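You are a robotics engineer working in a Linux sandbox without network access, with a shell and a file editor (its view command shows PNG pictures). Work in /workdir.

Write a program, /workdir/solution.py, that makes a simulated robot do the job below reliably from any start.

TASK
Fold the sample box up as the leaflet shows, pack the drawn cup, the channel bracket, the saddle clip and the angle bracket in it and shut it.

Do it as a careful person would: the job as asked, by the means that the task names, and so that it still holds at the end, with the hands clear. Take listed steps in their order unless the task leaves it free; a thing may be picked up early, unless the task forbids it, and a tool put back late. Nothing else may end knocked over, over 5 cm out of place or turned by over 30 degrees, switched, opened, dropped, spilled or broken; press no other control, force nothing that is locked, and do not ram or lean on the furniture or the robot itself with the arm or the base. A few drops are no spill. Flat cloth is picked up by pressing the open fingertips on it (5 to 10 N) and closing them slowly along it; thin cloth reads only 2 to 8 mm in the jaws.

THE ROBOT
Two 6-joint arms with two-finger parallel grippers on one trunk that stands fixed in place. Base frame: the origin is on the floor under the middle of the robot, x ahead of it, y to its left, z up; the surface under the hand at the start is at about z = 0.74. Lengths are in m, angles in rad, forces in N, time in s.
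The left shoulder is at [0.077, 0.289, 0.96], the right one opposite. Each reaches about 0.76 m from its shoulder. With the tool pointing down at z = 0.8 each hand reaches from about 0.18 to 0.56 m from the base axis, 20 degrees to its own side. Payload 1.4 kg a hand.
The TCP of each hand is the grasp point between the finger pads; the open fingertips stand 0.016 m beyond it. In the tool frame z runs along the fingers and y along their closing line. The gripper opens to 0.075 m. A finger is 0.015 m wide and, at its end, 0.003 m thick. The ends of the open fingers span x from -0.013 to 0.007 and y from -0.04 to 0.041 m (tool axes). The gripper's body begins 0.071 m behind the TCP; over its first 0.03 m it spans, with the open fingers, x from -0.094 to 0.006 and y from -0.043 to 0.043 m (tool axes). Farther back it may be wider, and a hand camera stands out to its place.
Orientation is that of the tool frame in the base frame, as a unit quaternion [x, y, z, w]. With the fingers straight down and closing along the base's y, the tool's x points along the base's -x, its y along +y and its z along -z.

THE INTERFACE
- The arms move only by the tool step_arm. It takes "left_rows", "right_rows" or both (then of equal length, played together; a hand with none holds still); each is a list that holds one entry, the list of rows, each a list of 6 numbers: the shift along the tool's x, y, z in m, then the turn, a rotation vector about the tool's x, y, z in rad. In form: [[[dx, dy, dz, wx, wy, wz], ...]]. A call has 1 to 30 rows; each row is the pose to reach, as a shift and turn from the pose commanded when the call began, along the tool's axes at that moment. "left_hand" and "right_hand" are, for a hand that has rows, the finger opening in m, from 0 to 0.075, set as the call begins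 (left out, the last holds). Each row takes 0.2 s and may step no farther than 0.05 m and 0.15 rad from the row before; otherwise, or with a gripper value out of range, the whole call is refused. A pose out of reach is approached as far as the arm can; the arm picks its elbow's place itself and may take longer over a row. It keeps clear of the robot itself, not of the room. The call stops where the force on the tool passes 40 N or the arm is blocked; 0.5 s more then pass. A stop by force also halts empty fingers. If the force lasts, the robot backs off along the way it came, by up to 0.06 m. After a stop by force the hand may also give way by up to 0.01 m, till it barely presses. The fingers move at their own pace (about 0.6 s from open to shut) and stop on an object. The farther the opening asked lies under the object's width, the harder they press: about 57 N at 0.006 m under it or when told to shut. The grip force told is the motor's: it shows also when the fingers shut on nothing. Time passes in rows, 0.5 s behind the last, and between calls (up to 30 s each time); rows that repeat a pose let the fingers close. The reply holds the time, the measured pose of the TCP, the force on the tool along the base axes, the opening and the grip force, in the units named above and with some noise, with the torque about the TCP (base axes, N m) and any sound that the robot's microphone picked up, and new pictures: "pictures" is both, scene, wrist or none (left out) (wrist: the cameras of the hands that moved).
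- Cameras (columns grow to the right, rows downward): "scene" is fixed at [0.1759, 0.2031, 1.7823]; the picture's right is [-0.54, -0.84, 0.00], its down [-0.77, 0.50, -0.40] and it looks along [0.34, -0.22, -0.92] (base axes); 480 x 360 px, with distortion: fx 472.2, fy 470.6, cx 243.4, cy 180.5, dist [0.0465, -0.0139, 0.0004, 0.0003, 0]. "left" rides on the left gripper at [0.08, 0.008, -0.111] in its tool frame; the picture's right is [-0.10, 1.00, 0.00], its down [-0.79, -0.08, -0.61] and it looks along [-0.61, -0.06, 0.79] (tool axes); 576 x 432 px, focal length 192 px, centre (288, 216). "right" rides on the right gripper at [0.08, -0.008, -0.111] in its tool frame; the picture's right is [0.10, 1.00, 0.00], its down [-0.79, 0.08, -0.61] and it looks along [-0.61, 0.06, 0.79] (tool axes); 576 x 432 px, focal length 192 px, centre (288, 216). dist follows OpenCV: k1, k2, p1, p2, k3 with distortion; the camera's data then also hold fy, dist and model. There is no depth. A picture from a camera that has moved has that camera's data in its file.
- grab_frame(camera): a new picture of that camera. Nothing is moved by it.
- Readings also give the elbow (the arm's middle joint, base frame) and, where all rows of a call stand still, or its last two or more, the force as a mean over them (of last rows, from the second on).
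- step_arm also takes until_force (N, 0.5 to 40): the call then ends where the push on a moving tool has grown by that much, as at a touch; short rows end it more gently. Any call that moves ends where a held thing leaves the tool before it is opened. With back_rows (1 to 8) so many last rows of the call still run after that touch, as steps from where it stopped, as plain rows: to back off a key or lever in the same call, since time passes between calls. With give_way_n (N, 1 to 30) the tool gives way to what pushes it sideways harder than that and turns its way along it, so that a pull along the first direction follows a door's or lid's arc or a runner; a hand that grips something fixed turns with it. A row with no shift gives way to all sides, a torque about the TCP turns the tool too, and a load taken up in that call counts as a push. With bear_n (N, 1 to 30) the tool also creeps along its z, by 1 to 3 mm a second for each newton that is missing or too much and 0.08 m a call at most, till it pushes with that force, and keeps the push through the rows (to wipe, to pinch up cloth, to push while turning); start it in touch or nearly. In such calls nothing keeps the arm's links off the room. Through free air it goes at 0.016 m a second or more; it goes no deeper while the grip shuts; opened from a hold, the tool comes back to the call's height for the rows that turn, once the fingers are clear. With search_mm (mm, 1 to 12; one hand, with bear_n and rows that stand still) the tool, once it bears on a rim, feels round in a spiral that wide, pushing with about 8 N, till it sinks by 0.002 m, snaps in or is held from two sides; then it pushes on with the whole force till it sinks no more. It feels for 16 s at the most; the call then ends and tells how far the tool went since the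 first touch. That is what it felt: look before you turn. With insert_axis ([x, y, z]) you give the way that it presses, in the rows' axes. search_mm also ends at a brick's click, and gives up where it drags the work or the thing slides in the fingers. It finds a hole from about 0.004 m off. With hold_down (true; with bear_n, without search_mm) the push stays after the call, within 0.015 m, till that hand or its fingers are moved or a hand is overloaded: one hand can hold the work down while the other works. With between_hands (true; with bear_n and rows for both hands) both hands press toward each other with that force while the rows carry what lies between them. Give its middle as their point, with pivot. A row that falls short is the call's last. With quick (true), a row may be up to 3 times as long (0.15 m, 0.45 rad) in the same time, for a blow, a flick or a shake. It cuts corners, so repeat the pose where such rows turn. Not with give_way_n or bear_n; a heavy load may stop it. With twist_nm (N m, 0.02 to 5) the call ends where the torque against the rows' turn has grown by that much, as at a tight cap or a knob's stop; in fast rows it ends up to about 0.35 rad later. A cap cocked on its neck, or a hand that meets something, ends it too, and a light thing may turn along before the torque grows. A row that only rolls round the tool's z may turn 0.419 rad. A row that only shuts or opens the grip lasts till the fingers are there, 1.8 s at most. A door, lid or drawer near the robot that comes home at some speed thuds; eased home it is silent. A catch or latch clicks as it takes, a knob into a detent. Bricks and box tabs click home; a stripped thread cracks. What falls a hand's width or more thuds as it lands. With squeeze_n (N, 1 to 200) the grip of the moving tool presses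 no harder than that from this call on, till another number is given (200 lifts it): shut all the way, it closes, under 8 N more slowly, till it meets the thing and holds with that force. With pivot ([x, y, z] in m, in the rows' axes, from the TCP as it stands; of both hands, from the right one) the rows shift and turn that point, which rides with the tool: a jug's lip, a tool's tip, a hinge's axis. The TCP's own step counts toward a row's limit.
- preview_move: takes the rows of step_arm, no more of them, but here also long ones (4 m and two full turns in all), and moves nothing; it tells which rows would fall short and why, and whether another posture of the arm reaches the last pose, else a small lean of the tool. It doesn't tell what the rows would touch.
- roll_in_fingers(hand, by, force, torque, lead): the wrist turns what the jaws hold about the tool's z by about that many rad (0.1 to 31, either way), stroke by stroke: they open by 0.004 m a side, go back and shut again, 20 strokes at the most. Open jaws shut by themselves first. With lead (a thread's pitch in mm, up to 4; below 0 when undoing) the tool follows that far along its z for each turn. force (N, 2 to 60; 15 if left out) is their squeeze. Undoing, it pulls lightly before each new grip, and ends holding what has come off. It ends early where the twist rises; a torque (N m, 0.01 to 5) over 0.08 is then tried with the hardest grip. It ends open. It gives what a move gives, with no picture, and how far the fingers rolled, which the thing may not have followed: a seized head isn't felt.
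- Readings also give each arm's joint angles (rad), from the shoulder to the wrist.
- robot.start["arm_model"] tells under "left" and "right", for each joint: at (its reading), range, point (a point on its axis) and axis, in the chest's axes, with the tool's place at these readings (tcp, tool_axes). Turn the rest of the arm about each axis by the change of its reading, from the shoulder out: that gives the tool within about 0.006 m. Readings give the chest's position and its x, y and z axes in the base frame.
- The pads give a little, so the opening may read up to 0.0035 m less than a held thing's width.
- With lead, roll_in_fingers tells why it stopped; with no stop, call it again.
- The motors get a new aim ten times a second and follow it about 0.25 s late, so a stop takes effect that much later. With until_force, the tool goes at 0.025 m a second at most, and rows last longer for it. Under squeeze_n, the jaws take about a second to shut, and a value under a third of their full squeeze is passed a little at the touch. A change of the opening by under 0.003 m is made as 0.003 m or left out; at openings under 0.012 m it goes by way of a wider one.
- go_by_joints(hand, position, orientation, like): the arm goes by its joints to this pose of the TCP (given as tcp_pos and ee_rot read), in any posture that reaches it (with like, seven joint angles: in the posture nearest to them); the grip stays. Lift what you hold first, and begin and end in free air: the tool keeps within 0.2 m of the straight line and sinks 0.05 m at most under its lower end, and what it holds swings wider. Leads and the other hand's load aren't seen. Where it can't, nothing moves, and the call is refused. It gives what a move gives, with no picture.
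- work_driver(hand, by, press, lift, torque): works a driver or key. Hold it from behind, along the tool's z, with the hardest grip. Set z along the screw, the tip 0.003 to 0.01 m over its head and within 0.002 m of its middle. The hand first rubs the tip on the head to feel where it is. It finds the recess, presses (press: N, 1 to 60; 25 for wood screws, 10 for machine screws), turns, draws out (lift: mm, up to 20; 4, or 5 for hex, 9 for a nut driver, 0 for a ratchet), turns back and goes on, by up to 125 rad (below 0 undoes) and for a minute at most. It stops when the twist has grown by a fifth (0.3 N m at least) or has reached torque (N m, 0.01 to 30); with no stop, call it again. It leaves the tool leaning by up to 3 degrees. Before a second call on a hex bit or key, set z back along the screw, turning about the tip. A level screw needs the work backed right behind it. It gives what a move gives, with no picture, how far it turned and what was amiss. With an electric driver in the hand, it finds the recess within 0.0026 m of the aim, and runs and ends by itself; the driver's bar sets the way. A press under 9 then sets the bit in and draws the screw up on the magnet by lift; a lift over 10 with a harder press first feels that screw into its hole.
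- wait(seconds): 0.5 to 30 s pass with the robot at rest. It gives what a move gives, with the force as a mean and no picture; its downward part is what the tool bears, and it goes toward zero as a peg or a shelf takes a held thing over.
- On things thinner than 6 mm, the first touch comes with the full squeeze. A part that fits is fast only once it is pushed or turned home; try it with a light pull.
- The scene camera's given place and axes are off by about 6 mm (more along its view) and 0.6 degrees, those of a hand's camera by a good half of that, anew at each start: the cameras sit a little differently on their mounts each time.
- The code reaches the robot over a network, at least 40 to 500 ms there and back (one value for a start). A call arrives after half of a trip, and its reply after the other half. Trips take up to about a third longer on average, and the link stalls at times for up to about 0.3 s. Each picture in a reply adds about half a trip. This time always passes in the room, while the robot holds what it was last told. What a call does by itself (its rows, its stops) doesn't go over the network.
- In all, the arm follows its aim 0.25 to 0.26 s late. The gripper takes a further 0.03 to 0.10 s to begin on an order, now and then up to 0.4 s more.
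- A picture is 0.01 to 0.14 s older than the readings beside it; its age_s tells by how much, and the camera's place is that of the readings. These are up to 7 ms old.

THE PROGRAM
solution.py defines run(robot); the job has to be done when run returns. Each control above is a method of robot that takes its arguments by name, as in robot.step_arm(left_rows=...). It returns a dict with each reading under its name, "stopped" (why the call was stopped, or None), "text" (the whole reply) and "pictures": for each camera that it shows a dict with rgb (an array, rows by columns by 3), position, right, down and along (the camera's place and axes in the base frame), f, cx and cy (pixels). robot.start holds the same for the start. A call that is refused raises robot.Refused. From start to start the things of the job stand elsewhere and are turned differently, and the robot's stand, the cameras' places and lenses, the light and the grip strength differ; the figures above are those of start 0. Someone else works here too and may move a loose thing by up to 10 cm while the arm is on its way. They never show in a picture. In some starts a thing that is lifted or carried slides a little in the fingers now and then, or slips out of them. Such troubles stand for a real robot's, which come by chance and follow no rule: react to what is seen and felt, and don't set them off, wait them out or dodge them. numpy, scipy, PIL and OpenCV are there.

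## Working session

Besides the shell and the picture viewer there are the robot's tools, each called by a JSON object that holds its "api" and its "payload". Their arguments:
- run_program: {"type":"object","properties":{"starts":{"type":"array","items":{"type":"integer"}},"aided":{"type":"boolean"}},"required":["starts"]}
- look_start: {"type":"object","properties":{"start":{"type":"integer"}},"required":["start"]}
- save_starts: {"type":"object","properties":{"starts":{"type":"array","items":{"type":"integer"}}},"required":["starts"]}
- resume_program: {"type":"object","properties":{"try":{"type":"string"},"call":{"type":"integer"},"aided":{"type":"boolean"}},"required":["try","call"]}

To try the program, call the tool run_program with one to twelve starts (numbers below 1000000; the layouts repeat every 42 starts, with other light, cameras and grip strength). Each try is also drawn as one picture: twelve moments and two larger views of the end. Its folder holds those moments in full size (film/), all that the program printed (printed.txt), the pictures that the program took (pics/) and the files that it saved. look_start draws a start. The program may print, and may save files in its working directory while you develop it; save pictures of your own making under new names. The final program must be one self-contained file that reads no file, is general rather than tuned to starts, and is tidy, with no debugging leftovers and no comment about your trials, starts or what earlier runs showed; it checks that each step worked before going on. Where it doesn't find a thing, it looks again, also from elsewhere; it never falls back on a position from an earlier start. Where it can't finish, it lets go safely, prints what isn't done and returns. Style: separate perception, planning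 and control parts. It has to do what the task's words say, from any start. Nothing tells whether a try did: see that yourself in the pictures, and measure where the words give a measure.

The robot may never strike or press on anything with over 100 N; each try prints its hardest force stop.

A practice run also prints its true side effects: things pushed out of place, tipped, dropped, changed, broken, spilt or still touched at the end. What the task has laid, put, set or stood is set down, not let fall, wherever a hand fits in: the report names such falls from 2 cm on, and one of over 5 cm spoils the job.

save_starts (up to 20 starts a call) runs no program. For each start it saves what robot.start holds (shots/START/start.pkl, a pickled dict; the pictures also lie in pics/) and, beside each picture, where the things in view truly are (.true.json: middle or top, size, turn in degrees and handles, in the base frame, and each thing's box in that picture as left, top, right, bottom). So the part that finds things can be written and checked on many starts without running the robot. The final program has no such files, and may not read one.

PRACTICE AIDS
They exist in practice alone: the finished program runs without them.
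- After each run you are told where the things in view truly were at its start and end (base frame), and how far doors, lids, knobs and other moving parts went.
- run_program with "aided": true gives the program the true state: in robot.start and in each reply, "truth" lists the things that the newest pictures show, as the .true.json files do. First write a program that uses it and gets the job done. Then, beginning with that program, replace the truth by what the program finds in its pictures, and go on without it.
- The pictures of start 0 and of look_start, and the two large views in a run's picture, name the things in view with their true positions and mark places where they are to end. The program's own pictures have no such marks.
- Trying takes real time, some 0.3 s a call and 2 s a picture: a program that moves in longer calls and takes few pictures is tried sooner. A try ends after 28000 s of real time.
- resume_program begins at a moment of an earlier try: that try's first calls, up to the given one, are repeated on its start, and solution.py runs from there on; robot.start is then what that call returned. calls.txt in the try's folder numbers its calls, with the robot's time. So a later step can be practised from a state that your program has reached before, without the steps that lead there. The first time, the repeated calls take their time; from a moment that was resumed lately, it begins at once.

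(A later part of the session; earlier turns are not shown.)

```bash
cd /workdir; cat src/s0_head.py src/s1_arm.py src/s2_box.py src/s2b_parts.py
```

```text
"""Folds the sample box, packs the four sheet-metal parts in it and shuts it.

Models      the arm, the hand, the box and the parts as plain geometry
Perception  finds table, box and parts in the pictures, and calibrates the arms on the flat blank
Control     moves the soft arms to poses and pushes with set forces
Planning    chooses places, grips and paths
Job         the steps, each of which looks, acts and checks

Lengths are in m and angles in rad, except that places on the box are in mm and its folds in degrees.
"""
import itertools
import re
from functools import cached_property

import cv2
import numpy as np
from scipy.spatial.transform import Rotation

TABLE = 0.74
AHEAD, UP = np.array([1.0, 0.0, 0.0]), np.array([0.0, 0.0, 1.0])
rad = np.radians


class Trouble(Exception):
    """A step did not come out as it should."""


def unit(v):
    return np.asarray(v, float) / np.linalg.norm(v)


def rotation(vector):
    return cv2.Rodrigues(np.asarray(vector, float))[0]


def turn_between(R0, R1):
    """Rotation vector, in the axes of R0, that leads to R1."""
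    return Rotation.from_matrix(R0.T @ R1).as_rotvec()


def rx(a):
    return rotation((a, 0, 0))


def ry(a):
    return rotation((0, a, 0))


def rz(a):
    return rotation((0, 0, a))


def frame(z, x):
    """Tool axes with the fingers along z and the camera's side as near to x as can be."""
    z = unit(z)
    x = unit(np.asarray(x, float) - z * np.dot(x, z))
    return np.column_stack([x, np.cross(z, x), z])


def heading(a):
    return np.array([np.cos(a), np.sin(a), 0.0])


def wrap(a, period=2 * np.pi):
    return (a + period / 2) % period - period / 2


# ======================================================================================== models: arm and hand

SIDE = {'left': 1, 'right': -1}
JOINT_LOW = np.array([-2.583, -1.536, 0.035, -1.536, 0.035, -2.059])
JOINT_HIGH = np.array([3.019, 2.059, 3.054, 1.536, 3.107, 2.059])
UPPER_ARM = 0.264
FOREARM = np.array([0.245, 0.0, 0.06])
WRIST = 0.074
HAND = np.array([0.044, 0.0, 0.1663])
TIP = np.array([0.0, 0.0, 0.016])
DOWN = frame((0, 0, -1), (-1, 0, 0))
FULL_GAP = 0.075


def shoulder(hand):
    return np.array([0.06, 0.3 * SIDE[hand], 0.96])


def from_shoulder(places):
    """How far places lie out from the nearer shoulder."""
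    return np.hypot(places[..., 0] - shoulder('left')[0], abs(places[..., 1]) - shoulder('left')[1])


def ball_row(a, b, count, radius):
    return [(*p, radius) for p in np.linspace(a, b, count)]


PALM_BALLS = np.array(ball_row((-0.044, 0, -0.182), (-0.044, 0, -0.11), 4, 0.032)
                      + [(x, y, -0.09, 0.018) for x in (-0.08, -0.056, -0.032, -0.008) for y in (-0.03, 0, 0.03)])
CAMERA_BALLS = np.array(ball_row((-0.005, 0, -0.138), (0.065, 0, -0.135), 5, 0.01) + [(0.09, 0, -0.133, 0.024)])
CAMERA_WAY = np.array([-0.61, 0, 0.79])
FINGER_BALLS = np.array([(-2, 1.5, -2, 2.5), (3, 1.5, -2, 2.5), (2, 2, -10, 4), (-7, 2, -10, 4), (0, 3, -20, 6), (-13, 3, -20, 6),
                         (-2, 6, -35, 8), (-15, 6, -35, 8), (-26, 4, -35, 7), (-4, 9, -52, 11), (-23, 9, -52, 11), (-42, 7, -52, 9),
                         (-7, 14, -71, 15), (-32, 14, -71, 15), (-57, 12, -71, 13), (-80, 10, -76, 12)]) / 1000


def hand_balls(tips, R, gap):
    """Spheres (x, y, z, radius) that cover a gripper whose fingertips are at tips; those of its camera come last."""
    finger = FINGER_BALLS + (0, gap / 2, 0, 0)
    balls = np.vstack([finger, finger * (1, -1, 1, 1), PALM_BALLS, CAMERA_BALLS])
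    return np.c_[tips + balls[:, :3] @ R.T, balls[:, 3]]


def balls_apart(a, b):
    return (np.linalg.norm(a[:, None, :3] - b[None, :, :3], axis=2) - a[:, None, 3] - b[None, :, 3]).min()


SHELF_MIDDLE, SHELF_HALF = np.array([0.03, 0, 0.868]), np.array([0.13, 0.48, 0.025])
COLUMN_MIDDLE, COLUMN_HALF = np.array([0.03, 0, 0.6]), np.array([0.13, 0.2, 0.25])


def trunk_gap(balls):
    """Room between the spheres and the trunk: a column under the shelf that carries the arms."""
    return min((np.linalg.norm(np.maximum(abs(balls[:, :3] - middle) - half, 0), axis=1) - balls[:, 3]).min()
               for middle, half in ((SHELF_MIDDLE, SHELF_HALF), (COLUMN_MIDDLE, COLUMN_HALF)))


def behind_shelf(eye, rays, margin=0.012):
    """Which rays from the eye meet the shelf."""
    low, high = ((SHELF_MIDDLE + sign * (SHELF_HALF + margin) - eye) / (rays + 1e-12) for sign in (-1, 1))
    return np.minimum(low, high).max(-1).clip(0) < np.maximum(low, high).min(-1)


class Posture:
    """An arm at given joint angles: the TCP's pose p, R and each joint's pivot and axis."""

    def __init__(self, hand, q):
        s = SIDE[hand]
        turned = rz(-s * q[0])
        upper = turned @ ry(q[1])
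        self.fore = upper @ ry(q[2] - np.pi / 2)
        self.wrist = self.fore @ ry(q[3] - np.pi / 2)
        leant = self.wrist @ rx(s * (q[4] - np.pi / 2))
        first = shoulder(hand) + 0.02 * turned[:, 0]
        elbow = first + UPPER_ARM * upper[:, 2]
        wrist = elbow + self.fore @ FOREARM
        cross = wrist - WRIST * self.wrist[:, 2]
        self.R = leant @ rz(s * q[5]) @ DOWN
        self.p = cross + self.R @ HAND
        self.pivots = np.array([shoulder(hand), first, elbow, wrist, cross, cross])
        self.axes = np.array([-s * UP, *[turned[:, 1]] * 3, s * self.wrist[:, 0], s * leant[:, 2]])

    def jacobian(self, place):
        """How a place that rides on the tool shifts, and the tool turns, with each joint."""
        return np.vstack([np.cross(self.axes, place - self.pivots).T, self.axes.T])

    def weight_torque(self):
        torque = np.zeros(6)
        for mass, place, joints in ((1.225, self.pivots[2], 2), (0.725, self.pivots[3], 3), (0.635, self.pivots[4], 4),
                                    (0.7, self.p + self.R @ (-0.04, 0, -0.09), 6)):
            torque[:joints] -= 9.81 * mass * self.jacobian(place)[2, :joints]
        return torque

    def balls(self, gap):
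        """Spheres that cover the arm from the elbow on."""
        _, _, elbow, wrist, cross, _ = self.pivots
        links = (ball_row(elbow + self.fore @ (0.02, 0, 0.06), wrist, 7, 0.04)
                 + ball_row(wrist - 0.012 * self.axes[3], wrist + 0.012 * self.axes[3], 2, 0.04)
                 + ball_row(wrist + self.wrist @ (0.045, 0, -0.03), cross + 0.062 * self.wrist[:, 0], 3, 0.036))
        return np.vstack([links, hand_balls(self.p + self.R @ TIP, self.R, gap)])


def joints_for(hand, p, R):
    """Joint angles for a pose of the TCP, and the slack (rad) that is left to the nearest limit: below 0 if out of reach."""
    s = SIDE[hand]
    cross = p - R @ HAND - shoulder(hand)
    yaw = np.arctan2(cross[1], cross[0])
    M = rz(-yaw) @ R @ DOWN.T
    lean, pitch, roll = np.arcsin(np.clip(-M[1, 2], -1, 1)), np.arctan2(M[0, 2], M[2, 2]), np.arctan2(M[1, 0], M[1, 1])
    out, up = np.hypot(*cross[:2]) - 0.02 + WRIST * np.sin(pitch), cross[2] + WRIST * np.cos(pitch)
    span, fore = np.hypot(out, up), np.linalg.norm(FOREARM)
    bend = np.arccos(np.clip((span ** 2 - UPPER_ARM ** 2 - fore ** 2) / (2 * UPPER_ARM * fore), -1, 1))
    q1 = np.arctan2(out, up) - np.arctan2(fore * np.sin(bend), UPPER_ARM + fore * np.cos(bend))
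    q2 = bend + np.arctan2(FOREARM[2], FOREARM[0])
    q = np.array([-s * yaw, q1, q2, pitch + np.pi - q1 - q2, s * lean + np.pi / 2, s * roll])
    return q, min((q - JOINT_LOW).min(), (JOINT_HIGH - q).min(), 10 * (UPPER_ARM + fore - span))


# ======================================================================================== models: box
# The box's axes: x leads away from the robot, y from the front wall to the lid, z up. With the lid on the robot's right they are mirrored.

CARD = 0.003
ENDS = {'near': -1, 'far': 1}


def cut_blank():
    """name: (parent, a point of the crease, its axis, outline counter-clockwise) for each panel of the flat blank."""
    def both_halves(*half):
        return [*half, *[(-x, y) for x, y in half[::-1]]]

    panels = {'base': (None, (0, 0), (0, 0), both_halves((86.6, -81.6), (86.6, 81.6))),
              'front': ('base', (0, -81.6), (-1, 0), both_halves((86.6, -132.6), (86.6, -81.6))),
              'rim': ('front', (0, -132.6), (-1, 0), both_halves((83.4, -139.4), (83.4, -132.6))),
              'inner': ('rim', (0, -139.4), (-1, 0), both_halves((80.3, -186), (83.3, -139.4))),
              'back': ('base', (0, 81.6), (1, 0), both_halves((86.6, 81.6), (86.6, 132.7))),
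              'lid': ('back', (0, 132.7), (1, 0), both_halves((82.1, 132.7), (82.1, 285.7))),
              'flap': ('lid', (0, 285.7), (1, 0), both_halves((77, 285.7), (65, 328.5)))}
    for end, s in ENDS.items():
        def half(*points):
            return [(s * x, y) for x, y in points][::s]

        side = end + ' side'
        panels[side] = ('base', (s * 86.6, 0), (0, -s), half((86.6, -78.2), (137.6, -78.2), (137.6, 78.2), (86.6, 78.2)))
        panels[end + ' front ear'] = (side, (0, -78.2), (-1, 0), half((89.6, -136.5), (125.5, -136.5), (135.5, -117), (135.5, -78.2), (89.6, -78.2)))
        panels[end + ' back ear'] = (side, (0, 78.2), (1, 0), half((89.6, 78.2), (135.5, 78.2), (135.5, 116), (125.5, 135.5), (89.6, 135.5)))
        panels[end + ' wing'] = ('lid', (s * 82.1, 0), (0, -s),
                                 half((82.1, 139.5), (90, 140.5), (100, 147), (110, 159), (125, 186), (125, 263), (82.1, 279.5)))
    return panels


class Panel:
    def __init__(self, name, parent, pivot, axis, outline):
        self.name, self.parent = name, parent
        self.pivot, self.axis = np.array([*pivot, 0]) / 1000, np.array([*axis, 0.0])
        self.outline = np.array(outline, float) / 1000
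        sides = np.roll(self.outline, -1, 0) - self.outline
        outward = np.c_[sides[:, 1], -sides[:, 0]] / np.linalg.norm(sides, axis=1)[:, None]
        self.normals = np.vstack([np.c_[outward, np.zeros(len(sides))], UP, -UP])
        self.limits = np.r_[(outward * self.outline).sum(1), CARD / 2, CARD / 2]

    def outside(self, points):
        """How far points, in the flat blank, lie outside the panel."""
        beyond = points @ self.normals.T - self.limits
        return np.hypot(np.maximum(beyond[:, :-2].max(1), 0), np.maximum(beyond[:, -2:].max(1), 0))


PANELS = [Panel(name, *entry) for name, entry in cut_blank().items()]
NUMBER = {panel.name: i for i, panel in enumerate(PANELS)}


def carried_by(name):
    """Which panels turn with this panel's crease."""
    carried = np.zeros(len(PANELS), bool)
    for i, panel in enumerate(PANELS):
        carried[i] = panel.name == name or (panel.parent is not None and carried[NUMBER[panel.parent]])
    return carried


CARRIED = np.array([carried_by(panel.name) for panel in PANELS])


def sample_edges(step=0.005):
    """Points along all panel edges: place, outward way, panel, and whether the card is cut there rather than creased."""
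    rows = []
    for i, panel in enumerate(PANELS):
        joined = [other for other in PANELS if other.parent == panel.name or other.name == panel.parent]
        for a, b, outward in zip(panel.outline, np.roll(panel.outline, -1, 0), panel.normals):
            count = max(1, int(np.linalg.norm(b - a) / step))
            for share in (np.arange(count) + 0.5) / count:
                place = np.r_[a + (b - a) * share, 0]
                on_tab = panel.name == 'inner' and place[1] < -0.185 and 0.031 < abs(place[0]) < 0.064
                creased = any(other.outside((place + 0.001 * outward)[None])[0] == 0 for other in joined)
                rows.append((place + 0.0033 * on_tab * outward, outward, i, not creased))
    return [np.array(column) for column in zip(*rows)]


def sample_faces(step=0.008):
    grid = np.array([(x, y, 0) for x in np.arange(-0.14, 0.14, step) for y in np.arange(-0.19, 0.33, step)])
    within = np.array([panel.outside(grid) == 0 for panel in PANELS])
    return grid[within.any(0)], within.argmax(0)[within.any(0)]


EDGE_PLACE, EDGE_OUTWARD, EDGE_PANEL, EDGE_CUT = sample_edges()
FACE_PLACE, FACE_PANEL = sample_faces()


class Box:
    """The box as it stands: the middle of its base, its yaw, the side of its lid (1 left, -1 right) and its folds."""

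    def __init__(self, middle, yaw, mirror, folds=None):
        self.middle, self.yaw, self.mirror = np.array([middle[0], middle[1], TABLE]), yaw, mirror
        self.folds = dict(folds or {panel.name: 0.0 for panel in PANELS})

    def changed(self, middle=None, yaw=None, folds=None):
        return Box(self.middle if middle is None else middle, self.yaw if yaw is None else yaw, self.mirror, {**self.folds, **(folds or {})})

    def towards(self, goal, share):
        return self.changed(self.middle + (goal.middle - self.middle) * share, self.yaw + (goal.yaw - self.yaw) * share)

    @property
    def axes(self):
        return rz(self.yaw) * (1, self.mirror, 1)

    def at(self, x, y, z):
        return self.middle + self.way(x, y, z) / 1000

    def way(self, x, y, z):
        return self.axes @ (x, y, z)

    def tool(self, z, x):
        return frame(self.way(*z), self.way(*x))

    def local(self, place):
        return (place - self.middle) @ self.axes * 1000

    @cached_property
    def frames(self):
        """For each panel the matrix and shift that take it from the flat blank to its place in the room."""
        turns, shifts = [self.axes], [self.at(0, 0, 1.5)]
        for panel in PANELS[1:]:
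            parent = NUMBER[panel.parent]
            turns.append(turns[parent] @ rotation(panel.axis * rad(self.folds[panel.name])))
            shifts.append(shifts[parent] + (turns[parent] - turns[-1]) @ panel.pivot)
        return np.array(turns), np.array(shifts)

    def faces(self):
        turns, shifts = self.frames
        return np.einsum('nij,nj->ni', turns[FACE_PANEL], FACE_PLACE) + shifts[FACE_PANEL]

    def gap_to(self, balls):
        """The room between spheres and the panels round the base."""
        gaps = [(panel.outside((balls[:, :3] - shift) @ turn) - balls[:, 3]).min() for panel, turn, shift in zip(PANELS, *self.frames)]
        return min(gaps[1:])

    @property
    def is_shut(self):
        return min(self.folds['back'], self.folds['lid']) > 85

    @property
    def may_rest(self):
        """Whether the card can stay like this: the rolled inner wall springs open unless the front wall stands."""
        return self.folds['front'] > 75 or self.folds['rim'] + self.folds['inner'] < 115

    def holds(self, part):
        x, y, _ = self.local(part.middle)
        return abs(x) < 80 and abs(y) < 75 and self.folds['front'] > 70

    def first_hit(self, eye, rays):
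        """For each ray the distance, in ray lengths, and the number of the first panel that it meets (-1 for none)."""
        depth, which = np.full(len(rays), np.inf), np.full(len(rays), -1)
        for i, (panel, turn, shift) in enumerate(zip(PANELS, *self.frames)):
            normals = panel.normals @ turn.T
            slope = normals @ rays.T + 1e-12
            crossing = (panel.limits - normals @ (eye - shift))[:, None] / slope
            enter, leave = np.where(slope < 0, crossing, -np.inf).max(0), np.where(slope > 0, crossing, np.inf).min(0)
            hit = (0 < enter) & (enter < leave) & (enter < depth)
            depth[hit], which[hit] = enter[hit], i
        return depth, which


# ======================================================================================== models: parts

class Shape:
    """A sheet-metal part as it stands, in mm: flat plates (corner, side, side), holes (x, y, radius) in its foot, and its grips.

    A grip is (x, y, angle of the closing line, width). The part looks the same after each turn by period.
    """

    def __init__(self, plates, holes, grips, period, rims=None):
        self.plates, self.period = np.array(plates, float) / 1000, period
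        self.grips = [(np.array([x, y, 0]) / 1000, rad(angle), width / 1000) for x, y, angle, width in grips]
        lines = []
        for corner, u, v in self.plates:
            lines += [(corner, u), (corner + v, u)] + ([] if rims else [(corner, v), (corner + u, v)])
        points = {}
        for start, line in lines:
            count = max(1, round(np.linalg.norm(line) / 0.005))
            for share in (np.arange(count) + 0.5) / count:
                points[tuple(np.round(start + share * line, 5))] = unit(line)
        self.corners = np.array([corner + a * u + b * v for corner, u, v in self.plates for a in (0, 1) for b in (0, 1)])
        self.holes = np.array([(x, y, 2, radius) for x, y, radius in holes]).reshape(-1, 4) / 1000
        self.edge, self.along = np.array(list(points)), np.array(list(points.values()))

    def in_sight(self, points, eye):
        """Which points, given like the eye in the part's own axes, no plate hides."""
        seen, sight = np.ones(len(points), bool), eye - points
        for corner, u, v in self.plates:
            normal = unit(np.cross(u, v))
            share = (corner - points) @ normal / (sight @ normal + 1e-12)
            hit = points + share[:, None] * sight - corner
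            a, b = hit @ u / (u @ u), hit @ v / (v @ v)
            seen &= ~((share * np.linalg.norm(sight, axis=1) > 0.002) & (abs(a - 0.5) < 0.5) & (abs(b - 0.5) < 0.5))
        return seen


def bent_strip(width, *profile):
    """The plates of a strip along y that is bent to the profile (x, z), ..."""
    return [((x0, -width / 2, z0), (x1 - x0, 0, z1 - z0), (0, width, 0)) for (x0, z0), (x1, z1) in zip(profile, profile[1:])]


def round_wall(radius, height, count=24):
    ring = [radius * heading(a) for a in np.linspace(0, 2 * np.pi, count + 1)]
    return [(a + UP, b - a, (height - 1) * UP) for a, b in zip(ring, ring[1:])]


PART_HEIGHT = 0.018
SHAPES = {
    'drawn cup': Shape(round_wall(19.3, 18), [], [(0, 0, angle, 40) for angle in range(0, 180, 15)], 0.1, rims=True),
    'channel bracket': Shape(bent_strip(46, (-14.2, 18), (-14.2, 1), (14.2, 1), (14.2, 18)), [(0, -12, 2.7), (0, 12, 2.7)],
                             [(0, 0, 0, 30), (14, 0, 90, 46), (-14, 0, 90, 46)], np.pi),
    'saddle clip': Shape(bent_strip(24, (-26, 1), (-11.6, 1), (-11.6, 17.5), (11.6, 17.5), (11.6, 1), (26, 1)), [(-19, 0, 2.7), (19, 0, 2.7)],
                         [(0, 0, 0, 24), (0, 0, 90, 24)], np.pi),
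    'angle bracket': Shape(bent_strip(32, (-17.2, 18), (-17.2, 1), (18, 1)), [(4, 0, 4)], [(-17, 0, 0, 2), (-17, 0, 90, 32)], 2 * np.pi)}


class Part:
    """Where a part stands: the middle of its foot, and its yaw. match tells how well the pictures bore that out."""

    def __init__(self, name, middle, yaw, match=1.0):
        self.name, self.shape, self.middle, self.yaw, self.match = name, SHAPES[name], np.array(middle, float), yaw, match

    def to_room(self, points):
        return self.middle + points @ rz(self.yaw).T

    def moved(self, before, after):
        """The part as it stands once the box that holds it has gone from one pose to another."""
        return Part(self.name, after.at(*before.local(self.middle)), self.yaw + after.yaw - before.yaw, self.match)

    def balls(self):
        """Small spheres along its edges."""
        return np.c_[self.to_room(self.shape.edge[::2]), np.full(len(self.shape.edge[::2]), 0.002)]
```

```bash
cd /workdir; cat src/s3_view.py src/s4_boxfit.py src/s6_eyes.py
```

```text
# ======================================================================================== perception: pictures

CARD_TINT = np.array([0.69, 0.03])


def tints(rgb):
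    """How red against blue, and how green, each pixel is, whatever its brightness."""
    r, g, b = np.moveaxis(np.log(rgb + 8), -1, 0)
    return r - b, g - (r + b) / 2


def table_tint(pictures):
    """A camera's colour cast: the common bluish tint that has the card's tint at its known distance."""
    rgb = np.vstack([cv2.blur(picture, (3, 3))[::2, ::2].reshape(-1, 3) for picture in pictures]).astype(np.float32)
    red, green = tints(rgb[rgb.max(1) > 70])
    counts, reds, greens = np.histogram2d(red, green, (170, 30), ((-0.7, 1.0), (-0.1, 0.2)))
    counts = cv2.GaussianBlur(counts, (0, 0), 3, sigmaY=2) ** 0.5
    di, dj = np.round(CARD_TINT * 100).astype(int)
    score = counts[:62, :-dj] * (counts[di:di + 62, dj:] + 0.1)
    i, j = np.unravel_index(score.argmax(), score.shape)
    return np.array([reds[i], greens[j]]) + 0.005


def ramp(x, low, high):
    return np.clip((x - low) / (high - low), 0, 1)


def pick(image, pixels, beyond=0.0):
    """The image's values at pixel places that have any shape."""
    grid = np.clip(pixels, -9, 9999).astype(np.float32).reshape(-1, max(1, pixels.shape[-2]), 2)
    if not grid.size:
        return np.zeros(pixels.shape[:-1] + image.shape[2:])
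    values = cv2.remap(image, grid, None, cv2.INTER_LINEAR, borderValue=(beyond,) * 4)
    return values.reshape(pixels.shape[:-1] + image.shape[2:])


class View:
    """A picture with its camera's pose (eye, R) and with what each pixel seems to show."""

    def __init__(self, camera, shot, tint, joints=None, drift=None):
        self.camera, self.joints, self.drift, self.wobble = camera, joints, drift, np.zeros(6)
        self.told = np.array(shot['position'], float), np.column_stack([shot['right'], shot['down'], shot['along']])
        self.eye, self.R = self.told
        self.focal, self.centre = np.array([shot['f'], shot.get('fy', shot['f'])]), np.array([shot['cx'], shot['cy']]) - 0.5
        self.rgb = shot['rgb']
        if shot.get('dist') is not None:
            matrix = np.vstack([np.c_[np.diag(self.focal), self.centre], (0, 0, 1)])
            self.rgb = cv2.undistort(self.rgb, matrix, np.array(shot['dist'], float))
        rgb = cv2.GaussianBlur(self.rgb.astype(np.float32), (0, 0), 0.7)
        red, green = tints(cv2.GaussianBlur(rgb, (0, 0), 0.7))
        self.hue = ((red - tint[0]) / CARD_TINT[0]).astype(np.float32)
        plain = ramp(abs(green - tint[1] - CARD_TINT[1] * self.hue), 0.13, 0.07)
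        self.bright = rgb.mean(2)
        self.card = (ramp(self.hue, 0.62, 0.8) * plain * ramp(self.bright, 12, 24)).astype(np.float32)
        self.table = (ramp(self.hue, 0.3, 0.15) * plain * ramp(self.bright, 25, 45)).astype(np.float32)
        not_card = rgb[..., 2] + 8 - (rgb[..., 0] + 8) * np.exp(-tint[0] - CARD_TINT[0])
        self.layers = np.dstack([self.card, self.table, not_card, np.log(self.bright + 8)]).astype(np.float32)
        self.free, self.edge_ways = np.ones_like(self.card), None

    def mask(self, balls):
        """Marks the pixels in which the robot, given as spheres, is in the way."""
        rows, columns = self.card.shape
        rays = self.rays(np.dstack(np.meshgrid(np.arange(1.5, columns, 4), np.arange(1.5, rows, 4))))
        to_ball = balls[:, :3] - self.eye
        cosine = np.sqrt(np.maximum(1 - ((balls[:, 3] + 0.004) / np.linalg.norm(to_ball, axis=1)) ** 2, 0))
        hidden = (rays @ (to_ball / np.linalg.norm(to_ball, axis=1)[:, None]).T > cosine).any(2) | behind_shelf(self.eye, rays)
        hidden = cv2.resize(hidden.astype(np.uint8), (columns, rows), interpolation=cv2.INTER_NEAREST)
        surely_work = cv2.erode(((self.card + self.table > 0.8) & (self.bright > 50)).astype(np.uint8), np.ones((7, 7)))
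        self.free = ((hidden == 0) | (surely_work == 1)).astype(np.float32)

    def rays(self, pixels):
        flat = (pixels - self.centre) / self.focal
        rays = np.concatenate([flat, np.ones_like(flat[..., :1])], -1) @ self.R.T
        return rays / np.linalg.norm(rays, axis=-1, keepdims=True)

    def project(self, places):
        seen = (places - self.eye) @ self.R
        depth = seen[..., 2:]
        return np.where(depth > 0.02, self.centre + self.focal * seen[..., :2] / np.maximum(depth, 0.02), -999)

    def pixel_slope(self, places, normals):
        """How fast each place's pixel moves along its normal in the picture when the place moves in the room."""
        seen = (places - self.eye) @ self.R
        scaled = normals * self.focal / seen[:, 2:]
        return np.c_[scaled, -(scaled * seen[:, :2]).sum(1) / seen[:, 2]] @ self.R.T


class Calibration:
    """How the true arms and cameras differ from their readings: joint offsets, flex under weight, play, and camera mounts."""
    PARTS = {'left': slice(0, 12), 'right': slice(12, 24), 'scene': slice(24, 30), 'flex': slice(30, 36)}
    FLEX = np.array([0.0, 0.0011, 0.0034, 0.007, 0.012, 0.0])
    PLAY = np.array([0.0024, 0.0, 0.0, 0.0, 0.0, 0.0])
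    SPREAD = np.r_[([0.03] * 6 + [0.003] * 3 + [0.005] * 3) * 2, [0.008] * 3, [0.01] * 3, 1e-6, 0.0006, 0.001, 0.004, 0.006, 0.001]

    def __init__(self):
        self.values = np.zeros(36)

    def joint_error(self, hand, q, drift):
        """True angles less read ones; drift tells, from -1 to 1, which way each joint last moved."""
        flex = (self.FLEX + self.values[self.PARTS['flex']]) * Posture(hand, q).weight_torque()
        return self.values[self.PARTS[hand]][:6] + flex - self.PLAY * drift

    def place(self, view):
        """Puts the view's camera where it truly was. Returns how it shifts and turns with the values, and with the view's own wobble."""
        eye, R = view.told
        part = self.PARTS[view.camera]
        own, slope = self.values[part], np.zeros((6, 36))
        if view.camera == 'scene':
            wobble_slope = np.eye(6) * 0.3
            own = own + wobble_slope @ view.wobble
            view.eye, view.R = eye + own[:3], rotation(own[3:]) @ R
            slope[:, part] = np.eye(6)
            return slope, wobble_slope
        read = Posture(view.camera, view.joints)
        true = Posture(view.camera, view.joints + self.joint_error(view.camera, view.joints, view.drift) + view.wobble)
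        view.eye = true.p + true.R @ (read.R.T @ (eye - read.p) + own[6:9])
        view.R = true.R @ rotation(own[9:]) @ read.R.T @ R
        jacobian = true.jacobian(view.eye)
        slope[:, part] = np.c_[jacobian, np.kron(np.eye(2), true.R)]
        slope[:, self.PARTS['flex']] = jacobian * read.weight_torque()
        return slope, jacobian


# ======================================================================================== perception: box

class BoxEdges:
    """The box's outline as a view should show it, each point with the best edge that the picture has within reach (pixels)."""

    def __init__(self, view, box, reach, panels=None):
        turns, shifts = box.frames
        keep = np.arange(len(EDGE_PANEL)) if panels is None else np.flatnonzero(panels[EDGE_PANEL])
        turn = turns[EDGE_PANEL[keep]]
        middle = np.einsum('nij,nj->ni', turn, EDGE_PLACE[keep]) + shifts[EDGE_PANEL[keep]]
        shown = pick(view.free, view.project(middle)) > 0.99
        keep, turn, middle = keep[shown], turn[shown], middle[shown]
        outward, sight = np.einsum('nij,nj->ni', turn, EDGE_OUTWARD[keep]), view.eye - middle
        distance = np.linalg.norm(sight, axis=1)
        rim_shown = (sight * outward).sum(1) > 0
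        lift = turn[:, :, 2] * (np.sign((sight * turn[:, :, 2]).sum(1)) * np.where(rim_shown, -CARD, CARD) / 2)[:, None]
        place, along = middle + lift, np.cross(turn[:, :, 2], outward)
        across = np.cross(along, sight)
        across *= (np.sign((across * (lift + 0.01 * outward)).sum(1)) / np.linalg.norm(across, axis=1))[:, None]
        probes = np.vstack([place + offset * across for offset in (-0.0006, 0.0015, 0.005)])
        depth, which = (a.reshape(3, -1) for a in box.first_hit(view.eye, probes - view.eye))
        on_table = (which[1:] < 0).all(0)
        seen = (which[0] == EDGE_PANEL[keep]) & ((depth[1] - 1) * distance > 0.008) & (on_table | (which[1:] >= 0).all(0))
        dark_rim = EDGE_CUT[keep] & ((sight * outward).sum(1) > 0.3 * distance)

        self.place, self.panel, self.on_table = place[seen], EDGE_PANEL[keep][seen], on_table[seen]
        self.pixel = view.project(self.place)
        tangent = view.project(self.place + 0.001 * along[seen]) - self.pixel
        length = np.linalg.norm(tangent, axis=1) + 1e-9
        tangent /= length[:, None]
        self.normal = tangent[:, ::-1] * (1, -1)
        self.normal *= np.sign(((view.project(self.place + 0.001 * across[seen]) - self.pixel) * self.normal).sum(1))[:, None]
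        self.offset, self.strength, known = self.search(view, tangent, dark_rim[seen], int(reach))
        self.weight = np.minimum(length, 1) * known * np.where(self.on_table, 1, 0.6)

    def search(self, view, tangent, dark_rim, reach):
        steps = np.arange(-reach - 6, reach + 7)
        line = self.pixel[:, None] + self.normal[:, None] * steps[:, None]
        card, table, not_card, light = np.moveaxis(sum(pick(view.layers, line + k * tangent[:, None]) for k in (-2, 0, 2)) / 3, -1, 0)
        free = pick(view.free, line)

        def at(values, shift):
            return values[:, 6 + shift:values.shape[1] - 6 + shift]

        card_within = np.maximum(at(card, -2), at(card, -5)) * (1 - at(table, -3))
        silhouette = (at(not_card, 1) - at(not_card, -1)) / (0.5 * np.maximum(at(not_card, 3), 0) + 12) * card_within * (1 - at(card, 3))
        step = at(light, 1) - at(light, -1)
        shading = np.where(dark_rim[:, None], step / 0.3, abs(step) / 0.15) * at(card, 3) * (1 - at(table, -2))
        strength = np.maximum(np.where(self.on_table[:, None], silhouette, shading), 0) * at(free, 3) * at(free, -3)
        best = (strength * np.exp(-0.5 * (steps[6:-6] / reach) ** 2))[:, 1:-1].argmax(1) + 1
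        before, peak, after = (strength[np.arange(len(best)), best + k] for k in (-1, 0, 1))
        offset = best - reach + np.clip(0.5 * (before - after) / np.minimum(before - 2 * peak + after, -1e-6), -1, 1)
        lit = (light[:, reach + 9:reach + 12].max(1) > np.log(36)) | ~self.on_table
        return offset, np.minimum(peak, 1), (free[:, reach + 3:reach + 10].min(1) > 0.99) & lit

    def agreement(self, blur):
        return ramp(self.strength, 0.15, 0.6) * np.exp(-0.5 * (self.offset / blur) ** 2)


def box_score(views, box, blur=2.0):
    """Grows with each outline point that the pictures bear out, to within blur (pixels), and falls with each that they do not."""
    edges = [BoxEdges(view, box, 2.4 * blur) for view in views]
    return sum(e.weight @ (e.agreement(blur) - 0.4) for e in edges)


def box_quality(views, box, panels=None):
    """The share of the outline in sight that the pictures bear out, and how much of it is in sight."""
    edges = [BoxEdges(view, box, 4, panels) for view in views]
    amount = sum(e.weight.sum() for e in edges)
    return sum(e.weight @ e.agreement(1.8) for e in edges) / (amount + 1), amount


def search_box(views, box, radius, yaws):
    """The place within radius, and the yaw, at which most of the box's card falls on card in the pictures."""
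    cell = 0.004
    faces = (box.faces() - box.middle) @ rz(box.yaw)
    levels = np.round(faces[:, 2] / 0.02).astype(int)
    span, reach = int(np.hypot(*faces[:, :2].T).max() / cell) + 2, int(radius / cell)
    offsets = np.arange(-span - reach, span + reach + 1) * cell
    grid = box.middle + np.stack([*np.meshgrid(offsets, offsets, indexing='ij'), np.zeros((len(offsets),) * 2)], -1)
    maps = {level: sum(pick((2 * view.card - 1) * view.free * ramp(view.bright + 40 * view.card, 30, 50), view.project(grid + 0.02 * level * UP))
                       for view in views).astype(np.float32) for level in np.unique(levels)}
    best = (-np.inf, box)
    for yaw in yaws:
        cells = np.round((faces @ rz(yaw).T)[:, :2] / cell).astype(int) + span
        score = 0
        for level, evidence in maps.items():
            stamp = np.zeros((2 * span + 1,) * 2, np.float32)
            np.add.at(stamp, tuple(cells[levels == level].T), 1)
            score = score + cv2.matchTemplate(evidence, cv2.blur(stamp, (3, 3)), cv2.TM_CCORR)
        if score.max() > best[0]:
            shift = (np.array(np.unravel_index(score.argmax(), score.shape)) - reach) * cell
            best = (score.max(), box.changed(box.middle[:2] + shift, yaw))
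    return best[1]


def fit_box(views, box, calibration, reaches, shift=0.005, folds=None, wobble=0.004, panels=None, calibrate=False):
    """Least squares on the outline for the box's pose and folds, each view's wobble and, if asked, the calibration.

    shift (m), folds ({panel: degrees}) and wobble (rad; None leaves it as it is) tell how far each is expected to be off.
    """
    names = [panel.name for panel in PANELS]
    spread = np.r_[shift, shift, shift / 0.15, [rad((folds or {}).get(name, 1.0 if box.folds[name] else 0.3)) for name in names],
                   Calibration.SPREAD * (1 if calibrate else 1e-4), np.full(6 * len(views), wobble or 1e-6)]
    first = 3 + len(names)
    change = np.r_[np.zeros(first), calibration.values * calibrate, np.concatenate([view.wobble * bool(wobble) for view in views])]
    for reach in reaches:
        turns, shifts = box.frames
        axes = np.array([turn @ panel.axis for panel, turn in zip(PANELS, turns)]) * box.mirror
        pivots = np.array([turn @ panel.pivot for panel, turn in zip(PANELS, turns)]) + shifts
        blocks = []
        for i, view in enumerate(views):
            by_calibration, by_wobble = calibration.place(view)
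            edges = BoxEdges(view, box, reach, panels)
            good = (edges.strength > 0.25) & (edges.weight > 0)
            place = edges.place[good]
            slope = view.pixel_slope(place, edges.normal[good])
            by_camera = -np.c_[slope, np.cross(place - view.eye, slope)]
            by_folds = (np.cross(axes, place[:, None] - pivots) * slope[:, None]).sum(2) * CARRIED.T[edges.panel[good]]
            rows = np.c_[slope[:, :2], np.cross(place - box.middle, slope)[:, 2], by_folds, by_camera @ by_calibration, by_camera @ by_wobble]
            columns = np.r_[:first + 36, first + 36 + 6 * i + np.arange(6)]
            blocks.append((rows, columns, edges.offset[good], (edges.weight * edges.strength)[good]))
        step = np.zeros(len(spread))
        for scale in np.array([0.6, 0.4, 0.25, 0.2]) * reach:
            normal, right = np.diag(spread ** -2), -change / spread ** 2
            for rows, columns, offset, weight in blocks:
                weighted = rows.T * (weight / (1 + ((offset - rows @ step[columns]) / scale) ** 2) / max(1.0, scale) ** 2)
                normal[np.ix_(columns, columns)] += weighted @ rows
                right[columns] += weighted @ offset
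            step = np.linalg.solve(normal, right)
        change += step
        box = box.changed(box.middle[:2] + step[:2], box.yaw + step[2],
                          {name: box.folds[name] + np.degrees(turn) for name, turn in zip(names, step[3:first]) if box.folds[name] or name in (folds or {})})
        calibration.values += step[first:first + 36] * calibrate
        for view, wobbled in zip(views, step[first + 36:].reshape(-1, 6)):
            view.wobble = view.wobble + wobbled
            calibration.place(view)
    return box


def search_folds(views, box, calibration, ranges):
    """Tries all combinations of the given folds, refines the best few and keeps the one that fits best, in doubt the expected one.

    ranges: {panels that fold alike: angles}.
    """
    loose = {name: 6.0 for names in ranges for name in names}

    def unlike(one, other):
        return sum(abs(one.folds[name] - other.folds[name]) for name in loose)

    def merit(guess, blur):
        return box_score(views, guess, blur) - min(unlike(guess, box) / 30, 1.5) if guess.may_rest else -np.inf

    guesses = [box.changed(folds={name: angle for names, angle in zip(ranges, angles) for name in names}) for angles in itertools.product(*ranges.values())]
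    best = []
    for guess in sorted(guesses, key=lambda guess: -merit(guess, 4.0)):
        if len(best) < 4 * len(ranges) and all(unlike(guess, other) > 6 * len(loose) for other in best):
            best.append(guess)
    fits = [fit_box(views, guess, calibration, (8, 5, 3), shift=0.002, folds=loose, wobble=None) for guess in [*best, box]]
    return max(fits, key=lambda fit: merit(fit, 2.0))


def track_box(views, box, calibration, searches):
    """Follows the box from where it was last seen: its pose by the panels that stayed, then the folds that are searched for, then all."""
    loose = {name: 6.0 for ranges in searches for names in ranges for name in names}
    folds = {name: 3.0 for name in NUMBER if box.folds[name]}
    for view in views:
        view.wobble = np.zeros(6)
    box = fit_box(views, box, calibration, (10, 6, 4), folds=folds, wobble=0.002, panels=~CARRIED[[NUMBER[name] for name in loose]].any(0))
    for ranges in searches:
        box = search_folds(views, box, calibration, ranges)
    return fit_box(views, box, calibration, (5, 4, 3, 3), shift=0.003, folds={**folds, **loose}, wobble=0.003)
# ======================================================================================== perception: taking pictures

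class Eyes:
    """Takes pictures and gives them as views, placed by the calibration and with the robot masked out."""

    def __init__(self, rig):
        self.rig = rig
        self.samples = {camera: [shot['rgb']] for camera, shot in rig.reading['pictures'].items()}
        self.tints = {}

    def view(self, camera):
        self.rig.steady()
        shot = self.rig.call('grab_frame', camera=camera)['pictures'][camera]
        if camera in self.samples:
            self.samples[camera].append(shot['rgb'])
            self.tints[camera] = table_tint(self.samples[camera])
            if len(self.samples[camera]) > 3:
                del self.samples[camera]
        arms = self.rig.arms
        view = View(camera, shot, self.tints[camera], *((arms[camera].joints, arms[camera].drift) if camera in arms else ()))
        self.rig.calibration.place(view)
        view.mask(np.vstack([arm.balls()[:-len(CAMERA_BALLS) if hand == camera else None] for hand, arm in arms.items()]))
        return view


def register(view, box, calibration):
    """Finds the wobble with which a view from a badly known camera shows the flat blank where it lies. Tells whether it fits."""
    seen = search_box([view], box, 0.08, box.yaw + rad(np.arange(-12, 13, 3)))
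    turn = box.yaw - seen.yaw
    shift = box.middle + rz(turn) @ (view.eye - seen.middle) - view.eye
    by_wobble = calibration.place(view)[1] * np.array([1, 1, 1, 0.2, 0.2, 0.2])[:, None]
    view.wobble = np.linalg.solve(by_wobble.T @ by_wobble + 1e-4 * np.eye(6), by_wobble.T @ np.r_[shift, 0, 0, 0.2 * turn])
    fit_box([view], box, calibration, (20, 14, 9, 5, 3, 3), shift=1e-4, wobble=0.04)
    quality, amount = box_quality([view], box)
    return quality > 0.7 and amount > 40
```

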